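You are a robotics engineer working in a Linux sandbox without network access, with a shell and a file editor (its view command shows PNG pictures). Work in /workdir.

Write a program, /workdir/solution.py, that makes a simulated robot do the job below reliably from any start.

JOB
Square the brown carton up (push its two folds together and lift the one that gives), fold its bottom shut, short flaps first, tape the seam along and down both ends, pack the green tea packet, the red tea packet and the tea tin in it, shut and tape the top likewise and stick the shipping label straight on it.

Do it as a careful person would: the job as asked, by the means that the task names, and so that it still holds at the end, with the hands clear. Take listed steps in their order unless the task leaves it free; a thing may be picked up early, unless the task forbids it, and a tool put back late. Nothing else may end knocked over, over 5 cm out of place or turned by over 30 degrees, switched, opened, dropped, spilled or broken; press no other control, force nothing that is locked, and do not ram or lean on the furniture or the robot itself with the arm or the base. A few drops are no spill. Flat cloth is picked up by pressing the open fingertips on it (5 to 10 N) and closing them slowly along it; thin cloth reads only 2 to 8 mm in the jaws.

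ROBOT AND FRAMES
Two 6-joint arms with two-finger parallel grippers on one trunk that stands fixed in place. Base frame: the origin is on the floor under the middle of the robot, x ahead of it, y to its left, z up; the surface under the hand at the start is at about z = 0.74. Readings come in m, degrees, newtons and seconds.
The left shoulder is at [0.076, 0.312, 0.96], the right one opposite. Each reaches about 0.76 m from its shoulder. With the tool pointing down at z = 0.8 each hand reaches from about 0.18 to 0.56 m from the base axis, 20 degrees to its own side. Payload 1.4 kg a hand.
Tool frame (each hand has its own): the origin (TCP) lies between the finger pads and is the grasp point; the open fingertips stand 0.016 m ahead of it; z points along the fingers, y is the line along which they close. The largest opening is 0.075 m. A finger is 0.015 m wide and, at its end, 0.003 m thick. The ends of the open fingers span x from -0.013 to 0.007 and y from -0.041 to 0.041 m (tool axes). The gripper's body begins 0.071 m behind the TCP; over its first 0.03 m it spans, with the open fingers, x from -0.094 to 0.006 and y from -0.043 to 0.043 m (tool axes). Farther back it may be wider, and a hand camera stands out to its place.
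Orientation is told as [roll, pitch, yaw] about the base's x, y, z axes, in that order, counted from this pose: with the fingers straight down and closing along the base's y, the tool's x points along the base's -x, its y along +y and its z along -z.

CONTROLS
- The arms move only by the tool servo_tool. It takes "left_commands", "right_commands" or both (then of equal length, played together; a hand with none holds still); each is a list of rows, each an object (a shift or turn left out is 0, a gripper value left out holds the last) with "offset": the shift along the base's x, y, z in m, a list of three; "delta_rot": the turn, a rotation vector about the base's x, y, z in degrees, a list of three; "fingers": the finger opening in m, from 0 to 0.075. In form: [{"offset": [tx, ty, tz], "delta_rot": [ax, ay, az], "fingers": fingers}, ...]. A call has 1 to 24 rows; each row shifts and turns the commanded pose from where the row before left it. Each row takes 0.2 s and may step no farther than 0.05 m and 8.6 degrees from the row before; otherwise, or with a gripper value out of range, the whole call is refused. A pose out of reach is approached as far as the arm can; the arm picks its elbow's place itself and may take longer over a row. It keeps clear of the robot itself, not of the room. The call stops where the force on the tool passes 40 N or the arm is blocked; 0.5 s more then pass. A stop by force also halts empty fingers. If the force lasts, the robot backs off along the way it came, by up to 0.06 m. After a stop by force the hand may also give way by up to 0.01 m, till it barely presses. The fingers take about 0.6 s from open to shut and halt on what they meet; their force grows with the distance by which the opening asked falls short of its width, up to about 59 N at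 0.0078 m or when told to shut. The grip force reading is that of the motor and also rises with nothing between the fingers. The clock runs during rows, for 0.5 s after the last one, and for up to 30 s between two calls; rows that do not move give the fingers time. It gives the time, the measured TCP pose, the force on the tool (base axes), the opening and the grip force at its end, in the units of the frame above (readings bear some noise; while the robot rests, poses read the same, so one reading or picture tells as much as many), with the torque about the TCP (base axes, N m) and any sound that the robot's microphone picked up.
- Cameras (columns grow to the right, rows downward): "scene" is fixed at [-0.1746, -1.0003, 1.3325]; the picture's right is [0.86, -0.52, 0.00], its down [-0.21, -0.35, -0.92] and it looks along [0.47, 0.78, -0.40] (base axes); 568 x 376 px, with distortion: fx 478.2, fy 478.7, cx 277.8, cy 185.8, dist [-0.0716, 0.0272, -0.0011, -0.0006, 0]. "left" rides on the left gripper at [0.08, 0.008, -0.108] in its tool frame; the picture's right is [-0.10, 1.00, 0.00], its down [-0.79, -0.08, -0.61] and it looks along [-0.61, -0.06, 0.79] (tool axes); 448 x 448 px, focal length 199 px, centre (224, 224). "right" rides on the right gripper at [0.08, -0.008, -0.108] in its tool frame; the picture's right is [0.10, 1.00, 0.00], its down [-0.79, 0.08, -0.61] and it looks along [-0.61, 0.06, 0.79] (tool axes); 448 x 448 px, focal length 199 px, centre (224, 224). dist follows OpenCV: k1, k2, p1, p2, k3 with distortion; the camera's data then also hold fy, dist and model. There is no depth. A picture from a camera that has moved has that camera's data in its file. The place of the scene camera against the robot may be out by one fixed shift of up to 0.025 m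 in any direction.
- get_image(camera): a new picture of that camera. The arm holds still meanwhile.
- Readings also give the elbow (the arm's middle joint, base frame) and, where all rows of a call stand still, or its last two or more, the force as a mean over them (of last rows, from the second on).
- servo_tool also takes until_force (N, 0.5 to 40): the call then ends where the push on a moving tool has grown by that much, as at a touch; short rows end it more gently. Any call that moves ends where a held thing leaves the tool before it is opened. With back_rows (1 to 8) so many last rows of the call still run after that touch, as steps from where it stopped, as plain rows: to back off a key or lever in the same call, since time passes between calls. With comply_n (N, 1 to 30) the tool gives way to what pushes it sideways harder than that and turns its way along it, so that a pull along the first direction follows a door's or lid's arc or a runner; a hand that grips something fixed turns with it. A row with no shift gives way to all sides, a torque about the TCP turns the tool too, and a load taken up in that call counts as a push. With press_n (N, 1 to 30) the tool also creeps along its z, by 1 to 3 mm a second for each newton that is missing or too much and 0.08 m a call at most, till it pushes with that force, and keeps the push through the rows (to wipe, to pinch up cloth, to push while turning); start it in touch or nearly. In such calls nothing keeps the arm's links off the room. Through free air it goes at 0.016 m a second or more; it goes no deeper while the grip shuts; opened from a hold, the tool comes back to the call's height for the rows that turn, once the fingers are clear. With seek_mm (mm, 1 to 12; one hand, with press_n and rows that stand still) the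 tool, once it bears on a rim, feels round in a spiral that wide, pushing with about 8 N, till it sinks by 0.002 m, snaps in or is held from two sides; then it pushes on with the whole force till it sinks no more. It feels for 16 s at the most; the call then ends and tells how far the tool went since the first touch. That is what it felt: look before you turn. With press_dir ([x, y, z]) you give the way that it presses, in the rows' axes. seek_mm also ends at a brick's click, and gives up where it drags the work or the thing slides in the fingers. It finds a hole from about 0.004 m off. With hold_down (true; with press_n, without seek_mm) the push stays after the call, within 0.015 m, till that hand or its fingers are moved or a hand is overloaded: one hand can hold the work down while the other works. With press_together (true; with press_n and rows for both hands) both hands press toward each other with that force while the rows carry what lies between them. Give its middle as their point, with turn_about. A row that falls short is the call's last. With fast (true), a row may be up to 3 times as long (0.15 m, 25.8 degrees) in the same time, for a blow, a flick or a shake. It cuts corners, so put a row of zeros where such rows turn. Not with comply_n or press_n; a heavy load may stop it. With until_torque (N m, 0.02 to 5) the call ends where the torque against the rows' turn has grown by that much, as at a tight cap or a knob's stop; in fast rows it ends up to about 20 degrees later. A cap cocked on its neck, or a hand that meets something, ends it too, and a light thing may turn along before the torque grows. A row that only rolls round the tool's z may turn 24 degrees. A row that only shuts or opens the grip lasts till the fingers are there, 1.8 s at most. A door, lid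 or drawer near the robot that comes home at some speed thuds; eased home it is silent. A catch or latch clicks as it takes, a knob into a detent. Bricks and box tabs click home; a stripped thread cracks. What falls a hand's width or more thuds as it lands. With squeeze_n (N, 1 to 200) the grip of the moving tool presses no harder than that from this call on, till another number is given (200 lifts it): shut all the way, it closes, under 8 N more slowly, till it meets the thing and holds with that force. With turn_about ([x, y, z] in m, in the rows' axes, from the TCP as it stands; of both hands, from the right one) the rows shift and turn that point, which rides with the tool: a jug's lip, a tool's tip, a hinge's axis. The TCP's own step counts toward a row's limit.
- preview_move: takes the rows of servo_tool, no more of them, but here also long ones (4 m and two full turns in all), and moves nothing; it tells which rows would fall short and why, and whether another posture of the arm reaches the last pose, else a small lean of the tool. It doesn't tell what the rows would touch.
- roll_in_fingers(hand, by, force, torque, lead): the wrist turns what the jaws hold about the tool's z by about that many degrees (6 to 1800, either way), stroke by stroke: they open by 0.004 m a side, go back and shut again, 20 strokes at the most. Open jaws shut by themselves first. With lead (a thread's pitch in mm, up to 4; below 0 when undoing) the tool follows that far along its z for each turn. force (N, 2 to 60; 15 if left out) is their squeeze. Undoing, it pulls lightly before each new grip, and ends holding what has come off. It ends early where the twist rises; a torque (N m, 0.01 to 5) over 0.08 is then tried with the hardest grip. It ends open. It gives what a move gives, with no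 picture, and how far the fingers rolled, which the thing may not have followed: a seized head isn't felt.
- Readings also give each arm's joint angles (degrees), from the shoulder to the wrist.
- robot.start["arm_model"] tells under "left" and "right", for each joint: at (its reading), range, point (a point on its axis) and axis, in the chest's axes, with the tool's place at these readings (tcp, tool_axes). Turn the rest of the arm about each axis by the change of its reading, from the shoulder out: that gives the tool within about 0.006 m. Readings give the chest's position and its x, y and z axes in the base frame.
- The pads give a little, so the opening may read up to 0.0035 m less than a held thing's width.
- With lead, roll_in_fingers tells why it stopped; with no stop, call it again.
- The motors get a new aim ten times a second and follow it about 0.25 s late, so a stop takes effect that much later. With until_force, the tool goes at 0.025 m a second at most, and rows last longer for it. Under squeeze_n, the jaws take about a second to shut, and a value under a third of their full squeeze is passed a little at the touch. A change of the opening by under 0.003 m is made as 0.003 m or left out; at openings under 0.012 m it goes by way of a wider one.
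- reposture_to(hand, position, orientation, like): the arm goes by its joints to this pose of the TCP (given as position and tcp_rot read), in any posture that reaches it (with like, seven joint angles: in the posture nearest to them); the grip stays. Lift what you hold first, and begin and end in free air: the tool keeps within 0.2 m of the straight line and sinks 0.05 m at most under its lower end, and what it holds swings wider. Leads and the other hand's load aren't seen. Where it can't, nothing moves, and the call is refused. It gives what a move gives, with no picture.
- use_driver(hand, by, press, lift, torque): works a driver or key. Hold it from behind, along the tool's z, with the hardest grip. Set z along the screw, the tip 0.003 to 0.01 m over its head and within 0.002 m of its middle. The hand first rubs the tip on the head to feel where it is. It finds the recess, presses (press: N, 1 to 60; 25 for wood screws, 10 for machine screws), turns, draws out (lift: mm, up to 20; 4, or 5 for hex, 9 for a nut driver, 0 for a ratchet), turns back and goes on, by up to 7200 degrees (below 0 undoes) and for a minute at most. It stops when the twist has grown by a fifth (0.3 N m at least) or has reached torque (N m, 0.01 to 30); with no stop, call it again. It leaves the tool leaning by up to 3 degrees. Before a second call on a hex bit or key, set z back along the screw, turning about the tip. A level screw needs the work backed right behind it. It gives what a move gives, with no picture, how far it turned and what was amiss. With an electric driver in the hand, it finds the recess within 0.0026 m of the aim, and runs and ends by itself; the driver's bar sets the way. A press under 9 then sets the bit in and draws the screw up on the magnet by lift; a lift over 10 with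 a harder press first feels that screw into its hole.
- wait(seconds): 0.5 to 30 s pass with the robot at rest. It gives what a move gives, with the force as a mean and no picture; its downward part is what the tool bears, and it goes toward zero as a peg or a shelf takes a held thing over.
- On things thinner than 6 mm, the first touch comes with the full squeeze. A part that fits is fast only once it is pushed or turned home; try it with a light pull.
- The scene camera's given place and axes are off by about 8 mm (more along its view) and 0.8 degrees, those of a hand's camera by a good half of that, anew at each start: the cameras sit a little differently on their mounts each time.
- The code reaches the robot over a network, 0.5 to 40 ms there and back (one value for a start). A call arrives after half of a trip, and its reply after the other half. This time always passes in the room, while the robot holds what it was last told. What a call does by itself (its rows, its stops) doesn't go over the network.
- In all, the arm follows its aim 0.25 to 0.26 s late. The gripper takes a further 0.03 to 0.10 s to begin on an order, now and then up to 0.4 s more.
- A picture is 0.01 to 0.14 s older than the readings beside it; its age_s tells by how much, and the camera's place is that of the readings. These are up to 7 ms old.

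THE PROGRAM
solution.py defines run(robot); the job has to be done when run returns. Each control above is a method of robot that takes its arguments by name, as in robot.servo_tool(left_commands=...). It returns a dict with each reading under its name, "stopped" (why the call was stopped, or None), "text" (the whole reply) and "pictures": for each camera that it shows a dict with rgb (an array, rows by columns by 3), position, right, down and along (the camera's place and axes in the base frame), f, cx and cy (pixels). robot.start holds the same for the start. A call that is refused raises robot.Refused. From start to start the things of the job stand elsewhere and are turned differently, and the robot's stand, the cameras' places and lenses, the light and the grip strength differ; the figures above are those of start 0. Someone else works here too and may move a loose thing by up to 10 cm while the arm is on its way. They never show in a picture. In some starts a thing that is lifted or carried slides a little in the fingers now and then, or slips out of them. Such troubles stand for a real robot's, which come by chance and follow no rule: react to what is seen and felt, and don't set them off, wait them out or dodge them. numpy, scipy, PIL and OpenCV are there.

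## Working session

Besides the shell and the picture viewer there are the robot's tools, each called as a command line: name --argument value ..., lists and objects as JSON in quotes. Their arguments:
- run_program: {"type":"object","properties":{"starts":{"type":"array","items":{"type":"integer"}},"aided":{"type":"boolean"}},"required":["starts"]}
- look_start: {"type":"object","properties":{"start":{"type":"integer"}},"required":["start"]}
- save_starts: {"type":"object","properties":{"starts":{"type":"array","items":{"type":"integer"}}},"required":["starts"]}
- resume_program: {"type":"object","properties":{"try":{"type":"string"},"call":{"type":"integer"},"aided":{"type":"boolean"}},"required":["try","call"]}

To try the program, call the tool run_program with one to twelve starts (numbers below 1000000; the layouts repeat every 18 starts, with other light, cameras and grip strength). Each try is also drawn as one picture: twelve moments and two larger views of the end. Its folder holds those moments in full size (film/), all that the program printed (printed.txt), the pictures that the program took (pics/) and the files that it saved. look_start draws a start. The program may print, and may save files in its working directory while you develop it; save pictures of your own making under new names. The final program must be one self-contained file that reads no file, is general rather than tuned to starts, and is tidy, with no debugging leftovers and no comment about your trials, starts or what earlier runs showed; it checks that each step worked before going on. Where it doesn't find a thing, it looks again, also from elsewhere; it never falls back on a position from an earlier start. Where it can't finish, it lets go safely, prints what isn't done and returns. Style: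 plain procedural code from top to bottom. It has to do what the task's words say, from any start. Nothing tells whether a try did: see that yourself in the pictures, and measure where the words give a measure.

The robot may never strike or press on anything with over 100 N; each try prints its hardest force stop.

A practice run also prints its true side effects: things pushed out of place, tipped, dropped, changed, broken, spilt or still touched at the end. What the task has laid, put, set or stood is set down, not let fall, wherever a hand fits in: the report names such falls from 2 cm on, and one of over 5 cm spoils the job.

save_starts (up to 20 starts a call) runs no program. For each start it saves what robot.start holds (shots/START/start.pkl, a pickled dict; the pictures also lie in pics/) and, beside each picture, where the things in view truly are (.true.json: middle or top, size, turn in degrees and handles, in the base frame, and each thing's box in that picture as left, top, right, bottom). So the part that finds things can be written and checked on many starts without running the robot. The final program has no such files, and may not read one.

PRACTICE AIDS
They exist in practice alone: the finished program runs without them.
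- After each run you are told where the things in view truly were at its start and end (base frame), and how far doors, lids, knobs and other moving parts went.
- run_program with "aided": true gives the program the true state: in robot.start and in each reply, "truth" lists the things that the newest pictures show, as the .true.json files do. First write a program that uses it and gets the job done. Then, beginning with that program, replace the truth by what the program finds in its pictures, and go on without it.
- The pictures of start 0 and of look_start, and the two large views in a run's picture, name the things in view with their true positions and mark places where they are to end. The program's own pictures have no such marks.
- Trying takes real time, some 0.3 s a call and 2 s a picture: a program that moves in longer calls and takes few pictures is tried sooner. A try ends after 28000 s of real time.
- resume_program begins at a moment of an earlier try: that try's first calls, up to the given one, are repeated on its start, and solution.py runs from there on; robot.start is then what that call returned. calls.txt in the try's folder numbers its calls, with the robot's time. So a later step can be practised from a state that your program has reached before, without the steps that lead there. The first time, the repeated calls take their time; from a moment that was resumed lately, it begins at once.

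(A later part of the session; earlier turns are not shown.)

```bash
cd /workdir; ls; wc -l src/*.py dev/*.py; cat dev/build.sh; cat src/1_base.py src/2_things.py
```

```text
dev
pics
runs
shots
solution.py
src
start0
   212 src/1_base.py
   106 src/2_things.py
   310 src/3_vision.py
   279 src/4_motion.py
   164 src/5_survey.py
   160 src/6_square.py
    25 dev/col.py
    26 dev/dry.py
    28 dev/fake.py
   223 dev/job.py
    55 dev/kin.py
   180 dev/lib.py
  1231 dev/main.py
    21 dev/mont.py
    13 dev/ortho.py
    24 dev/s1.py
     9 dev/s2.py
    23 dev/s3.py
    10 dev/s4.py
    16 dev/s5.py
    28 dev/s6.py
    36 dev/see.py
    22 dev/spy.py
   101 dev/vis.py
  3302 total
#!/bin/sh
cat /workdir/src/[0-9]*.py > /workdir/dev/main.py
"""Sets a flat carton up, tapes its bottom, packs the tea, tapes its top and labels it.

Lengths are in m, angles in degrees, forces in N, places in the base frame. The things are
found by fitting their edges to the pictures, and the same fit calibrates the arms and the
cameras. The carton's own axes are `along` (its length, to the left), `across` (its width,
away from the robot) and up.
"""
from collections import namedtuple
from functools import lru_cache
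from types import SimpleNamespace

import cv2
import numpy as np
from scipy.spatial.transform import Rotation

X, Y, Z = EYE = np.eye(3)
TABLE = 0.74
SIDES = {"left": 1, "right": -1}
OTHER = {"left": "right", "right": "left"}
OPEN = 0.075

S = SimpleNamespace()  # all that is known of the robot and the room

Solid = namedtuple("Solid", "centre axes half colour round", defaults=(None, False))
Aim = namedtuple("Aim", "point axes force opening", defaults=(0 * Z, None))


class Trouble(Exception):
    """A step did not work."""


# ---------------------------------------------------------------- geometry

def unit(vector):
    return vector / np.linalg.norm(vector, axis=-1, keepdims=True)


def turn(vector):
    """The matrices of rotation vectors."""
    vector = np.radians(vector)
    angle = np.linalg.norm(vector, axis=-1)[..., None, None] / np.pi
    skew = np.cross(EYE, vector[..., None, :])
    return EYE + np.sinc(angle) * skew + np.sinc(angle / 2) ** 2 / 2 * skew @ skew


def turn_between(start, end):
    """The rotation vectors that take one set of axes to another."""
    return Rotation.from_matrix(end @ np.swapaxes(start, -1, -2)).as_rotvec(degrees=True)


def apply(axes, vector):
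    return (axes @ np.asarray(vector)[..., None])[..., 0]


def swing(first, second, angle):
    """The direction that lies `angle` from `first`, toward `second`."""
    return np.cos(np.radians(angle)) * first + np.sin(np.radians(angle)) * second


def heading(vector):
    return np.degrees(np.arctan2(vector[..., 1], vector[..., 0]))


def wrap(angle, period=360):
    return (angle + period / 2) % period - period / 2


def pointing(tilt, toward, roll):
    """Tool axes whose fingers lean from straight down toward a heading."""
    return turn(np.multiply.outer(toward, Z)) @ turn(np.multiply.outer(180 - tilt, Y)) @ turn(np.multiply.outer(roll, Z))


def leaning(along, sideways, ahead, twist):
    """Tool axes that point down and close along a direction, then lean toward it, lean ahead and twist."""
    return turn((heading(along) - 90 + twist) * Z) @ turn((180 - ahead) * Y) @ turn(-sideways * X)


def box(low, high, colour=None):
    low, high = np.array(low, float), np.array(high, float)
    return Solid((low + high) / 2, EYE, tuple((high - low) / 2), colour)


def corners(solids):
    signs = np.array([(x, y, z) for x in (-1, 1) for y in (-1, 1) for z in (-1, 1)])
    return np.vstack([s.centre + (signs * s.half) @ s.axes.T for s in solids])


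def clearance(balls, solids):
    """How far each ball (x, y, z, radius) is from the nearest solid."""
    least = np.full(balls.shape[:-1], 1.0)
    for s in solids:
        beyond = np.abs((balls[..., :3] - s.centre) @ s.axes) - s.half
        if s.round:
            beyond[..., 0] = np.linalg.norm(beyond[..., :2] + s.half[0], axis=-1) - s.half[0]
            beyond[..., 1] = -1
        least = np.minimum(least, np.linalg.norm(np.maximum(beyond, 0), axis=-1) + np.minimum(beyond.max(-1), 0))
    return least - balls[..., 3]


def ball_gap(first, second):
    apart = np.linalg.norm(first[..., :, None, :3] - second[..., None, :, :3], axis=-1)
    return (apart - first[..., :, None, 3] - second[..., None, :, 3]).min((-1, -2))


# ---------------------------------------------------------------- the arms

FEET = {"left": np.array([0.06, 0.3, 0.96]), "right": np.array([0.06, -0.3, 0.96])}
SHOULDER, UPPER_ARM, FOREARM, WRIST, HAND, CRANK, ELBOW_BEND = 0.02, 0.264, 0.2523, 0.074, 0.1663, 0.044, 13.77
LOWEST = np.array([-148, -88, 25, -88, 2, -118])
HIGHEST = np.array([173, 118, 175, 88, 178, 118])
STIFFNESS = np.array([300, 330, 200, 20, 13, 9])  # N m per radian
FRICTION_LAG = np.array([0.05, 0.15, 0.15, 0.6, 0.7, 0.7])
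FINGERTIP = np.array([-0.002, 0, 0.016])

# The calibration holds for each arm the errors of its joints (6), of its foot's place (3) and
# lean (2) and of its camera's place (3) and turn (3); then those of the scene camera (3 + 3).
SLOTS = {"left": slice(0, 17), "right": slice(17, 34), "scene": slice(34, 40)}
ARM_DOUBT = [1, 1.2, 1.2, 2.5, 2.5, 2.5] + [0.004] * 3 + [0.4] * 2 + [0.006] * 3 + [0.3] * 3
CALIBRATION_DOUBT = np.array(ARM_DOUBT * 2 + [0.012] * 3 + [0.6] * 3)
NOMINAL = np.zeros(17)


def arm(hand, joints, errors=None):
    """The shoulder, elbow, forearm end and wrist, the TCP and the tool axes at joint readings."""
    errors = S.calibration[SLOTS[hand]] if errors is None else errors
    yaw, lift, elbow, pitch, side, roll = np.moveaxis(joints + errors[:6], -1, 0)[..., None]
    lean = turn([errors[9], errors[10], 0])
    out, left, up = swing(X, Y, yaw) @ lean.T, swing(Y, -X, yaw) @ lean.T, lean[:, 2]
    pitch = lift + elbow + pitch
    points = [FEET[hand] + errors[6:9] + SHOULDER * out]
    for length, angle in ((UPPER_ARM, lift), (FOREARM, lift + elbow - ELBOW_BEND), (WRIST, pitch)):
        points.append(points[-1] + length * swing(up, out, angle))
    x, y, z = swing(out, -up, pitch), swing(swing(up, out, pitch), left, side), swing(-left, swing(up, out, pitch), side)
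    x, y = swing(x, y, roll), swing(y, -x, roll)
    return points, points[-1] + HAND * z + CRANK * x, np.stack([x, y, z], -1)


def solve(hand, tcp, axes, errors=None):
    """The joint readings for tool poses, and the degrees left to the nearest joint limit."""
    errors = S.calibration[SLOTS[hand]] if errors is None else errors
    lean = turn([errors[9], errors[10], 0])
    x, z = axes[..., 0] @ lean, axes[..., 2] @ lean
    wrist = (tcp - FEET[hand] - errors[6:9]) @ lean - HAND * z - CRANK * x
    yaw = heading(wrist)
    out, left = swing(X, Y, yaw[..., None]), swing(Y, -X, yaw[..., None])
    pitch = np.arctan2((z * out).sum(-1), z[..., 2]) % (2 * np.pi)
    reach = (wrist * out).sum(-1) - SHOULDER - WRIST * np.sin(pitch)
    rise = wrist[..., 2] - WRIST * np.cos(pitch)
    stretch = (reach ** 2 + rise ** 2 - UPPER_ARM ** 2 - FOREARM ** 2) / (2 * UPPER_ARM * FOREARM)
    bend = np.arccos(np.clip(stretch, -1, 1))
    lift = np.degrees(np.arctan2(reach, rise) - np.arctan2(FOREARM * np.sin(bend), UPPER_ARM + FOREARM * np.cos(bend)))
    elbow, pitch = np.degrees(bend) + ELBOW_BEND, np.degrees(pitch)
    unrolled = swing(out, -Z, pitch[..., None])
    roll = np.degrees(np.arctan2((np.cross(unrolled, x) * z).sum(-1), (unrolled * x).sum(-1)))
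    side = np.degrees(np.arccos(np.clip(-(z * left).sum(-1), -1, 1)))
    joints = np.stack([yaw, lift, elbow, pitch - lift - elbow, side, roll], -1) - errors[:6]
    spare = np.minimum(joints - LOWEST, HIGHEST - joints).min(-1) - 100 * np.maximum(stretch - 1, 0)
    return joints, spare


def tool_at(hand, joints):
    """The working point and axes: those of the fingertips, or of what the hand carries."""
    _, tcp, axes = arm(hand, joints)
    point, frame = S.tool[hand]
    return tcp + axes @ point, axes @ frame


def joints_for(hand, points, axes):
    point, frame = S.tool[hand]
    return solve(hand, points - axes @ frame.T @ point, axes @ frame.T)


def reading(hand):
    axes = Rotation.from_euler("xyz", S.reply[hand + "_tcp_rot"], degrees=True).as_matrix() * [-1, 1, -1]
    return np.array(S.reply[hand + "_position"]), axes


def read_joints(hand):
    return solve(hand, *reading(hand), NOMINAL)[0]


def where(hand):
    return tool_at(hand, read_joints(hand))


TIP_BALLS = 6  # the first balls of a hand are the ends of its fingers


def hand_balls(opening):
    finger = [(-0.002, 0.002, 0.010, 0.006), (-0.006, 0.003, -0.003, 0.010), (-0.013, 0.005, -0.022, 0.014),
              (-0.004, 0.009, -0.052, 0.015), (-0.035, 0.009, -0.055, 0.015)]
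    balls = [(x, side * (opening / 2 + y), z, radius) for x, y, z, radius in finger for side in (-1, 1)]
    balls += [(x, y, -0.087, 0.02) for x in (-0.075, -0.044, -0.013) for y in (-0.025, 0.025)]
    balls += [(-0.044, 0, z, 0.035) for z in (-0.12, -0.155, -0.19)]
    balls += [(x, 0, -0.115, radius) for x, radius in ((0.015, 0.012), (0.05, 0.012), (0.086, 0.019))]
    return np.array(balls)


def arm_balls(hand, joints, opening=None):
    """Balls that cover the hand, the arm and what the hand carries."""
    points, tcp, axes = arm(hand, joints)
    local = np.vstack([hand_balls(S.opening[hand] if opening is None else opening), S.load[hand]])
    centres = [tcp[..., None, :] + local[:, :3] @ np.swapaxes(axes, -1, -2)]
    radii = list(local[:, 3])
    for start, end, count, radius in zip(points, points[1:], (4, 5, 2), (0.045, 0.042, 0.04)):
        share = np.linspace(0, 1, count + 1)[1:, None]
        centres.append(start[..., None, :] + share * (end - start)[..., None, :])
        radii += [radius] * count
    centres = np.concatenate(centres, -2)
    return np.concatenate([centres, np.broadcast_to(radii, centres.shape[:-1])[..., None]], -1)


# ---------------------------------------------------------------- the things

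# A thing's state begins with its place and its roll, pitch and yaw. The carton's goes on with
# the angle between its walls and with the angles of its flaps (0 is open, 90 is shut).
ROLL, YAW, WALLS = 3, 5, 6
BOTTOM, TOP = np.arange(7, 11), np.arange(11, 15)  # two long flaps, then two short ones
LENGTH, WIDTH, LONG_HINGE, SHORT_HINGE, FLAP, CARD = 0.21, 0.15, 0.0505, 0.047, 0.075, 0.0033
BOARD_TOP = TABLE + 0.008
GUN_HEIGHT = BOARD_TOP + 0.029
ITEMS = ("green tea packet", "red tea packet", "tea tin")


def disc(x, y, low, high, radius, colour):
    return Solid(np.array([x, y, (low + high) / 2]), EYE, (radius, radius, (high - low) / 2), colour, True)


SHAPES = {
    "green tea packet": [box((-0.0475, -0.026, 0), (0.0475, 0.026, 0.04), "green")],
    "red tea packet": [box((-0.0475, -0.026, 0), (0.0475, 0.026, 0.04), "red")],
    "tea tin": [disc(0, 0, 0, 0.041, 0.025, "yellow")],
    "feeder": [box((-0.023, -0.059, 0), (0.084, 0.059, 0.0735), "black"), box((-0.057, -0.038, 0.0735), (0.057, 0.038, 0.0755), "white")],
    "label": [box((-0.057, -0.038, -0.0005), (0.057, 0.038, 0.0005), "white")],
    "tea board": [box((-0.165, -0.11, 0), (0.165, 0.11, 0.008), "card")],
    "gun board": [box((-0.165, -0.1, 0), (0.165, 0.1, 0.008), "card")],
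    "tape gun": [box((-0.29, 0.0255, -0.019), (-0.166, 0.0465, 0.0155), "red"),  # the handle; the roller is the origin
                 disc(-0.1055, 0.0608, -0.022, 0.0245, 0.0536, "tape"),
                 disc(-0.1055, 0.0608, 0.021, 0.0259, 0.0368, "red"),
                 disc(0, 0, -0.024, 0.025, 0.012, None)],
}
ROBOT_BODY = [box((-0.07, -0.4, 0.76), (0.17, 0.4, 0.83)), box((-0.06, -0.03, 0.83), (0, 0.03, 1.5))]


def carton_plates(state):
    """Each wall followed by its bottom and top flap: front, back, left, right."""
    short, outward = swing(-X, Y, state[WALLS]), swing(Y, X, state[WALLS])
    walls = [(-WIDTH / 2 * short, X, -Y, LENGTH, LONG_HINGE), (WIDTH / 2 * short, X, Y, LENGTH, LONG_HINGE),
             (LENGTH / 2 * X, short, outward, WIDTH, SHORT_HINGE), (-LENGTH / 2 * X, short, -outward, WIDTH, SHORT_HINGE)]
    plates = []
    for (middle, along, out, length, hinge), bottom, top in zip(walls, state[BOTTOM], state[TOP]):
        middle = middle + CARD / 2 * out
        plates.append(Solid(middle, np.array([along, out, Z]).T, (length / 2, CARD / 2, hinge), "card"))
        for up, angle in ((-Z, bottom), (Z, top)):
            reach = swing(up, -out, angle)
            plates.append(Solid(middle + hinge * up + FLAP / 2 * reach, np.array([along, swing(out, up, angle), reach]).T,
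                                (length / 2 - 0.003, CARD / 2, FLAP / 2), "card"))
    return plates


def axes_of(state):
    return turn(state[YAW] * Z) @ turn(state[4] * Y) @ turn(state[ROLL] * X)


def solids_of(name, state=None):
    state = S.things[name] if state is None else state
    axes = axes_of(state)
    shape = carton_plates(state) if name == "carton" else SHAPES[name]
    return [s._replace(centre=state[:3] + axes @ s.centre, axes=axes @ s.axes) for s in shape]


def resting(name, state):
    """The state raised or lowered till the thing stands on the table."""
    state = state.copy()
    state[2] += TABLE - corners(solids_of(name, state))[:, 2].min()
    return state


def all_solids(without=()):
    return [s for name in S.things if name not in without for s in solids_of(name)]


@lru_cache(None)
def rim(half, is_round):
    """Points on the edges of a box or a disc, each with the edge's direction."""
    if is_round:
        angles = np.linspace(0, 360, int(half[0] * 700), endpoint=False)[:, None]
        return np.vstack([np.hstack([half[0] * swing(X, Y, angles) + up * half[2] * Z, swing(Y, -X, angles)]) for up in (-1, 1)])
    rows = []
    for axis in range(3):
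        count = int(half[axis] / 0.005)
        for first, second in ((-1, -1), (-1, 1), (1, -1), (1, 1)):
            rows += [np.r_[np.roll([(2 * k + 1) / count - 1, first, second], axis) * half, EYE[axis]] for k in range(count)]
    return np.array(rows)


def outline(solids):
    rims = [rim(s.half, s.round) for s in solids]
    return (np.vstack([s.centre + r[:, :3] @ s.axes.T for s, r in zip(solids, rims)]),
            np.vstack([r[:, 3:] @ s.axes.T for s, r in zip(solids, rims)]))


def hidden(eye, points, solids):
    """Which points lie behind or in one of the solids."""
    covered = np.zeros(len(points), bool)
    for s in solids:
        start, ray, half = (eye - s.centre) @ s.axes, (points - eye) @ s.axes + 1e-12, np.array(s.half) - 0.0004
        first, second = (-half - start) / ray, (half - start) / ray
        enter, leave = np.minimum(first, second), np.maximum(first, second)
        if s.round:
            square = (ray[:, :2] ** 2).sum(1)
            nearest = -ray[:, :2] @ start[:2] / square
            chord = np.sqrt(np.maximum(nearest ** 2 - (start[:2] @ start[:2] - half[0] ** 2) / square, 0))
            enter[:, 0], leave[:, 0] = nearest - chord, nearest + chord
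        covered |= enter.max(1) < np.minimum(leave.min(1), 1)
    return covered
```

```bash
cd /workdir; cat src/3_vision.py
```

```text
# ---------------------------------------------------------------- pictures

def camera_pose(view, calibration):
    errors = calibration[SLOTS[view.camera]]
    if view.camera == "scene":
        return view.given[0] + errors[:3], turn(errors[3:]) @ view.given[1]
    _, tcp, axes = arm(view.camera, view.joints, errors)
    place, frame = S.mount[view.camera]
    return tcp + axes @ (place + errors[11:14]), axes @ turn(errors[14:]) @ frame


def place_camera(view):
    """Sets a picture's eye and axes from the calibration and the picture's own small error."""
    eye, axes = camera_pose(view, S.calibration)
    view.eye, view.axes = eye + view.error[:3], turn(view.error[3:]) @ axes


def camera_slopes(view):
    """How the camera's place and turn change with the calibration."""
    eye, axes = camera_pose(view, S.calibration)
    slopes = np.zeros((6, 40))
    for k in range(40)[SLOTS[view.camera]]:
        moved, turned = camera_pose(view, S.calibration + 1e-4 * np.eye(40)[k])
        slopes[:, k] = np.r_[moved - eye, turn_between(axes, turned)] / 1e-4
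    return slopes


def project(view, points):
    local = (points - view.eye) @ view.axes
    depth = np.maximum(local[..., 2], 0.01)
    x, y, lens = local[..., 0] / depth, local[..., 1] / depth, view.lens
    if lens.get("dist") is not None:
        k1, k2, p1, p2, k3 = lens["dist"]
        square = np.minimum(x * x + y * y, 2)
        scale = 1 + square * (k1 + square * (k2 + square * k3))
        x, y = (x * scale + 2 * p1 * x * y + p2 * (square + 2 * x * x), y * scale + p1 * (square + 2 * y * y) + 2 * p2 * x * y)
    return np.stack([lens["f"] * x + lens["cx"] - 0.5, lens.get("fy", lens["f"]) * y + lens["cy"] - 0.5], -1)


def pixel(image, places, *layer):
    x = np.clip(places[..., 0] + 0.5, 0, image.shape[1] - 1).astype(int)
    y = np.clip(places[..., 1] + 0.5, 0, image.shape[0] - 1).astype(int)
    return image[(y, x) + layer]


def mask_robot(view):
    """Marks the part of a picture that shows neither arm."""
    free = np.zeros(view.rgb.shape[:2], np.uint8)
    free[4:-4, 4:-4] = 1
    for hand, (joints, opening) in view.arms.items():
        if hand == view.camera:
            _, tcp, axes = arm(hand, joints)
            finger = np.array([(0.009, -0.002, 0.019), (0.009, 0.006, 0.019), (-0.011, -0.002, 0.019), (0.012, 0.026, -0.052),
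                               (0.012, 0.026, -0.07), (0.012, -0.002, -0.07), (-0.07, -0.002, -0.07)]) + opening / 2 * Y
            for side in (-1, 1):
                cv2.fillConvexPoly(free, cv2.convexHull(project(view, tcp + finger * [1, side, 1] @ axes.T).astype(np.int32)), 0)
            continue
        balls = arm_balls(hand, joints, opening)
        balls = np.vstack([balls[:len(hand_balls(0))], balls[-11:], [np.r_[FEET[hand] - k * Z, 0.05] for k in (-0.03, 0.02, 0.08)]])
        for ball, place in zip(balls, project(view, balls[:, :3])):
            depth = (ball[:3] - view.eye) @ view.axes[:, 2]
            if depth > 0.04:
                cv2.circle(free, (int(place[0]), int(place[1])), int(view.lens["f"] * (ball[3] + 0.006) / depth), 0, -1)
    view.free = free > 0


def make_view(camera, picture):
    rgb = picture["rgb"] if camera == "scene" else picture["rgb"][:290]
    shade = np.log(cv2.GaussianBlur(rgb.astype(np.float32), (0, 0), 0.7) + 12)
    grey = shade.mean(2, keepdims=True)
    axes = Rotation.from_matrix(np.array([picture[k] for k in ("right", "down", "along")]).T).as_matrix()
    view = SimpleNamespace(camera=camera, rgb=rgb, lens=picture, given=(np.array(picture["position"]), axes),
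                           shade=0.7 * grey + 2 * (shade - grey), error=np.zeros(6), maps={},
                           arms={hand: (read_joints(hand), S.reply[hand + "_finger_gap"]) for hand in SIDES})
    if camera != "scene":
        tcp, tool = reading(camera)
        place, frame = S.mount.setdefault(camera, (tool.T @ (view.given[0] - tcp), tool.T @ axes))
        view.joints = solve(camera, view.given[0] - axes @ frame.T @ place, axes @ frame.T, NOMINAL)[0]
    place_camera(view)
    mask_robot(view)
    return view


def snap(camera):
    return make_view(camera, S.robot.get_image(camera=camera)["pictures"][camera])


def ramp(value, low, high):
    return np.clip((value - low) / (high - low), 0, 1)


def colour_map(view, colour):
    """How well each pixel fits a colour, from 0 to 1."""
    if colour not in view.maps:
        hue, depth, light = cv2.split(cv2.cvtColor(cv2.blur(view.rgb.astype(np.float32) / 255, (3, 3)), cv2.COLOR_RGB2HSV))
        if colour == "black":
            fits = ramp(light, 0.45, 0.3) * ramp(depth, 0.6, 0.45)
        elif colour == "white":
            fits = ramp(light, 0.45, 0.65) * ramp(depth, 0.25, 0.15)
        else:
            middle, width, least = {"card": (32, 12, 0.3), "tape": (30, 12, 0.6), "yellow": (53, 10, 0.42),
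                                    "red": (0, 14, 0.35), "green": (130, 35, 0.3)}[colour]
            fits = ramp(np.abs(wrap(hue - middle)), width + 4, width - 4) * ramp(depth, least - 0.08, least + 0.08) * ramp(light, 0.1, 0.2)
        view.maps[colour] = fits.astype(np.float16)
    return view.maps[colour]


def edge_map(view, blur):
    """How near each pixel is to an edge, from 0 to 255, for eight directions of the edge."""
    if blur not in view.maps:
        across, down = (cv2.Sobel(view.shade, cv2.CV_32F, k, 1 - k, scale=0.25) for k in (1, 0))
        rise = [np.linalg.norm(swing(down, -across, 22.5 * k), axis=2).astype(np.float32) for k in range(8)]
        reach = np.ones((int(blur) // 2 * 2 + 1,) * 2, np.uint8)
        edges = [(255 * ramp(rise[k] - 2 * rise[k - 4], 0.03, 0.13)).astype(np.uint8) for k in range(8)]
        view.maps[blur] = np.dstack([cv2.GaussianBlur(cv2.dilate(edge, reach), (0, 0), blur / 2) for edge in edges])
    return view.maps[blur]


def normals(view, points, directions):
    places = project(view, points)
    return places, unit((project(view, points + 0.001 * directions) - places)[..., ::-1] * [-1, 1] + 1e-9)


def edge_steps(view, places, normal, reach):
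    """The picture's contrast along each normal, at every half pixel within reach."""
    steps = np.arange(-reach - 1, reach + 1.1, 0.5)
    line = places[:, None] + steps[:, None] * normal[:, None]
    shade = sum(cv2.remap(view.shade, (line + k * normal[:, None, ::-1] * [1, -1]).astype(np.float32), None,
                          cv2.INTER_LINEAR, borderMode=cv2.BORDER_REPLICATE) for k in (-1.5, 0, 1.5)) / 3
    return steps[2:-2], np.linalg.norm(shade[:, 4:] - shade[:, :-4], axis=2)


def match_edges(view, points, directions, reach):
    """The pixels from each point to the picture's edge, their weights, and pixels per m moved."""
    places, normal = normals(view, points, directions)
    steps, contrast = edge_steps(view, places, normal, reach + 1)
    before, middle, after = contrast[:, :-2], contrast[:, 1:-1], contrast[:, 2:]
    merit = (middle >= before) * (middle > after) * np.minimum(middle, 0.25) * np.exp(-1.4 * (steps[1:-1] / reach) ** 2)
    best = np.arange(len(points)), merit.argmax(1)
    miss = steps[1:-1][best[1]] + np.clip((after - before)[best] / ((2 * middle - before - after)[best] + 1e-9), -1, 1) / 4
    weight = ramp(middle[best], 0.04, 0.12) * (merit[best] > 0) / (1 + (miss / (0.35 * reach)) ** 2)
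    slopes = np.stack([((project(view, points + 1e-4 * axis) - places) * normal).sum(1) / 1e-4 for axis in EYE], 1)
    return miss, weight, slopes


def in_sight(view, points, solids):
    sight = pixel(view.free, project(view, points))
    sight[sight] = ~hidden(view.eye, points[sight], solids + ROBOT_BODY)
    return sight


# ---------------------------------------------------------------- finding things

def features(view, solids, blockers, most=120):
    """The edge points that a picture should show, and points inside the solids by colour."""
    points, directions = outline(solids)
    shown = np.flatnonzero(~hidden(view.eye, points, solids + blockers))
    shown = shown[::len(shown) // most + 1]
    patches = {}
    for s in solids:
        if s.colour:
            inner = s.centre + (rim(s.half, s.round)[:, :3] * 0.75) @ s.axes.T
            patches[s.colour] = np.vstack([patches.get(s.colour, inner[:0]), inner[~hidden(view.eye, inner, blockers + [b for b in solids if b.colour != s.colour])]])
    return points[shown], directions[shown], {colour: p[::len(p) * 3 // most + 1] for colour, p in patches.items() if len(p)}


def evidence(view, feature, pivot, moves, blur):
    """How well a picture bears each move (shift and turn about a pivot) of the features out."""
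    points, directions, patches = feature
    turns = np.swapaxes(turn(moves[:, 3:]), 1, 2).astype(np.float32)
    shifts = (pivot + moves[:, None, :3]).astype(np.float32)
    places, normal = normals(view, (points - pivot) @ turns + shifts, directions @ turns)
    direction = np.round(heading(normal) / 22.5 - 4).astype(int) % 8
    score = ((pixel(edge_map(view, blur), places, direction) / 255 - 0.25) * pixel(view.free, places)).sum(1) / max(len(points), 40)
    for colour, inner in patches.items():
        places = project(view, (inner - pivot) @ turns + shifts)
        score += ((pixel(colour_map(view, colour), places) - 0.45) * pixel(view.free, places)).sum(1) / max(len(inner), 15) / len(patches)
    return score


def anneal(score, moves, fine):
    """The best move: tries the given ones, then ever closer round the best of them."""
    random = np.random.default_rng(0)
    for blur, scale, keep in ((8, 4, 24), (6, 2, 12), (4, 1, 6), (2, 0.5, 3), (2, 0, 1)):
        scores = np.concatenate([score(part, blur) for part in np.array_split(moves, len(moves) // 500 + 1)])
        best = moves[np.argsort(-scores)[:keep]]
        moves = np.vstack([best, np.repeat(best, 12 + 120 // keep, 0) + scale * fine * random.normal(size=(keep * (12 + 120 // keep), 6))])
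    return best[0], scores.max()


def search(views, name, reach, twist):
    """Looks for a thing on the table, within a reach and a turn of where it is thought to be."""
    state = S.things[name]
    blockers = all_solids([name]) + ROBOT_BODY if np.max(reach) < 0.05 else []
    shown = [(view, features(view, solids_of(name), blockers)) for view in views]
    moves = np.random.default_rng(0).uniform(-1, 1, (int(300 + 12000 * np.max(reach)), 6)) * np.r_[reach * np.ones(2), 0, 0, 0, twist]
    moves[0] = 0
    move, score = anneal(lambda moves, blur: sum(evidence(view, feature, state[:3], moves, blur) for view, feature in shown),
                         moves, np.array([0.0025, 0.0025, 0, 0, 0, min(twist / 4, 2)]))
    state[:6] += move
    return score


def align(view, slack=0):
    """Turns and shifts a picture's camera till the known things fit; they may be off by `slack`."""
    view.error = np.zeros(6)
    place_camera(view)
    slopes = camera_slopes(view)
    spread = slopes @ np.linalg.inv(S.information) @ slopes.T + np.diag(PICTURE_DOUBT ** 2 + [slack ** 2, slack ** 2, 0, 0, 0, 0])
    shown = [features(view, solids_of(name), all_solids([name]), 70) for name in S.things]
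    moves = np.random.default_rng(0).multivariate_normal(np.zeros(6), spread, 1500)
    view.error = -anneal(lambda moves, blur: sum(evidence(view, feature, view.eye, moves, blur) for feature in shown),
                         moves, np.minimum(np.sqrt(np.diag(spread)) / 4, [0.0015] * 3 + [0.3] * 3))[0]
    place_camera(view)
    mask_robot(view)


PICTURE_DOUBT = np.array([0.0012] * 3 + [0.22] * 3)


def fit(views, doubts, reaches=(4, 3, 3, 2, 2), learn=False):
    """Fits things to the pictures' edges; `doubts` tells how far off each one's state may be.

    Gives for each thing the share of its edges that was found and how unsure its state stays.
    With `learn` the calibration keeps what the pictures tell about it."""
    free = [(name, k) for name, doubt in doubts.items() for k in np.flatnonzero(doubt)]
    first = 40 + len(free)
    size = first + 6 * len(views)
    calibration = S.calibration.copy()
    for view in views:
        eye, axes = camera_pose(view, calibration)
        view.error = np.r_[view.eye - eye, turn_between(axes, view.axes)]
    offset = np.r_[np.zeros(first), np.concatenate([view.error for view in views])]
    slopes = [camera_slopes(view) for view in views]
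    for reach in reaches:
        doubt = [[doubts[name][k] for name, k in free]]
        for view in views:
            stray = np.sqrt(1 + np.mean((view.error / PICTURE_DOUBT) ** 2) / 2)
            doubt.append(PICTURE_DOUBT * (0.1 if view.camera == "scene" else stray))
        normal = np.diag(np.r_[np.zeros(40), np.concatenate(doubt) ** -2.0])
        normal[:40, :40] = S.information
        pull = -normal @ offset
        solids, found = all_solids(), {}
        for view in views:
            place_camera(view)
        for name in doubts:
            points, directions = outline(solids_of(name))
            columns = [40 + i for i, (owner, _) in enumerate(free) if owner == name]
            motion = np.zeros((len(points), 3, len(columns)))
            for i, k in enumerate(np.flatnonzero(doubts[name])):
                nudged = S.things[name] + 1e-4 * np.eye(len(S.things[name]))[k]
                motion[:, :, i] = (outline(solids_of(name, nudged))[0] - points) / 1e-4
            weights = [np.zeros(5)]
            for i, view in enumerate(views):
                sight = in_sight(view, points, solids)
                if sight.any():
                    miss, weight, slope = match_edges(view, points[sight], directions[sight], reach)
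                    camera = -np.hstack([slope, np.radians(np.cross(points[sight] - view.eye, slope))])
                    rows = np.hstack([camera @ slopes[i], np.einsum("ni,nik->nk", slope, motion[sight]), camera])
                    used = np.r_[0:40, columns, first + 6 * i:first + 6 * i + 6].astype(int)
                    normal[np.ix_(used, used)] += rows.T @ (weight[:, None] * rows)
                    pull[used] += rows.T @ (weight * miss)
                    weights.append(weight)
            found[name] = np.concatenate(weights).mean()
        step = np.linalg.solve(normal, pull)
        offset += step
        S.calibration = calibration + offset[:40]
        for (name, k), change in zip(free, step[40:]):
            S.things[name][k] += change
        for view, error in zip(views, offset[first:].reshape(-1, 6)):
            view.error = error
    for view in views:
        place_camera(view)
    spread = np.linalg.inv(normal)
    unsure = {name: np.zeros(len(doubt)) for name, doubt in doubts.items()}
    for i, (name, k) in enumerate(free):
        unsure[name][k] = np.sqrt(spread[40 + i, 40 + i])
    if learn:
        S.information = np.linalg.inv(spread[:40, :40] + np.diag((0.02 * CALIBRATION_DOUBT) ** 2))
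    else:
        S.calibration = calibration
    return found, unsure


def calibrate_mount(hand, views):
    """Finds how a hand's camera sits from the edges of its own fingers."""
    lines = np.array([[(7, 2.6, 16), (8.5, 6.4, -12.1)], [(8.5, 6.4, -12.1), (9.8, 22.5, -53.5)], [(-7.2, 0, 13.3), (-33.1, 0, -24.4)]]) / 1000
    share = np.linspace(0.1, 0.9, 16)[:, None, None]
    finger = (lines[:, 0] + share * (lines[:, 1] - lines[:, 0])).reshape(-1, 3) + views[0].arms[hand][1] / 2 * Y
    points = np.vstack([finger, finger * [1, -1, 1]])
    directions = np.tile(unit(lines[:, 1] - lines[:, 0]), (32, 1)) * np.repeat([[1, 1, 1], [1, -1, 1]], 48, 0)
    slots = slice(SLOTS[hand].start + 11, SLOTS[hand].stop)
    errors, prior = np.zeros(6), np.diag(CALIBRATION_DOUBT[slots] ** -2)
    for reach in (40, 15, 4, 3, 2, 2):
        eye, axes = S.mount[hand][0] + errors[:3], turn(errors[3:]) @ S.mount[hand][1]
        views = [SimpleNamespace(shade=view.shade, lens=view.lens, eye=eye, axes=axes) for view in views]
        matches = [match_edges(view, points, directions, reach) for view in views]
        rows = -np.hstack([matches[0][2], np.radians(np.cross(points - eye, matches[0][2]))])
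        if reach > 4:
            contrast = np.mean([np.minimum(edge_steps(view, *normals(view, points, directions), reach)[1], 0.4) for view in views], 0)
            shifts = np.random.default_rng(0).normal(size=(6000, 3)) * reach * 0.00016
            steps = np.clip(2 * (shifts @ rows[:, :3].T + reach) + 0.5, 0, 4 * reach).astype(int)
            errors[:3] += shifts[cv2.blur(contrast, (9, 1))[np.arange(len(points)), steps].mean(1).argmax()]
        else:
            normal = prior + np.mean([rows.T @ (weight[:, None] * rows) for _, weight, _ in matches], 0)
            errors += np.linalg.solve(normal, np.mean([rows.T @ (weight * miss) for miss, weight, _ in matches], 0) - prior @ errors)
    S.calibration[slots] = errors
    S.information[slots, slots] = np.linalg.inv(np.linalg.inv(normal) + np.diag([0.0006 ** 2] * 3 + [0.2 ** 2] * 3))
```

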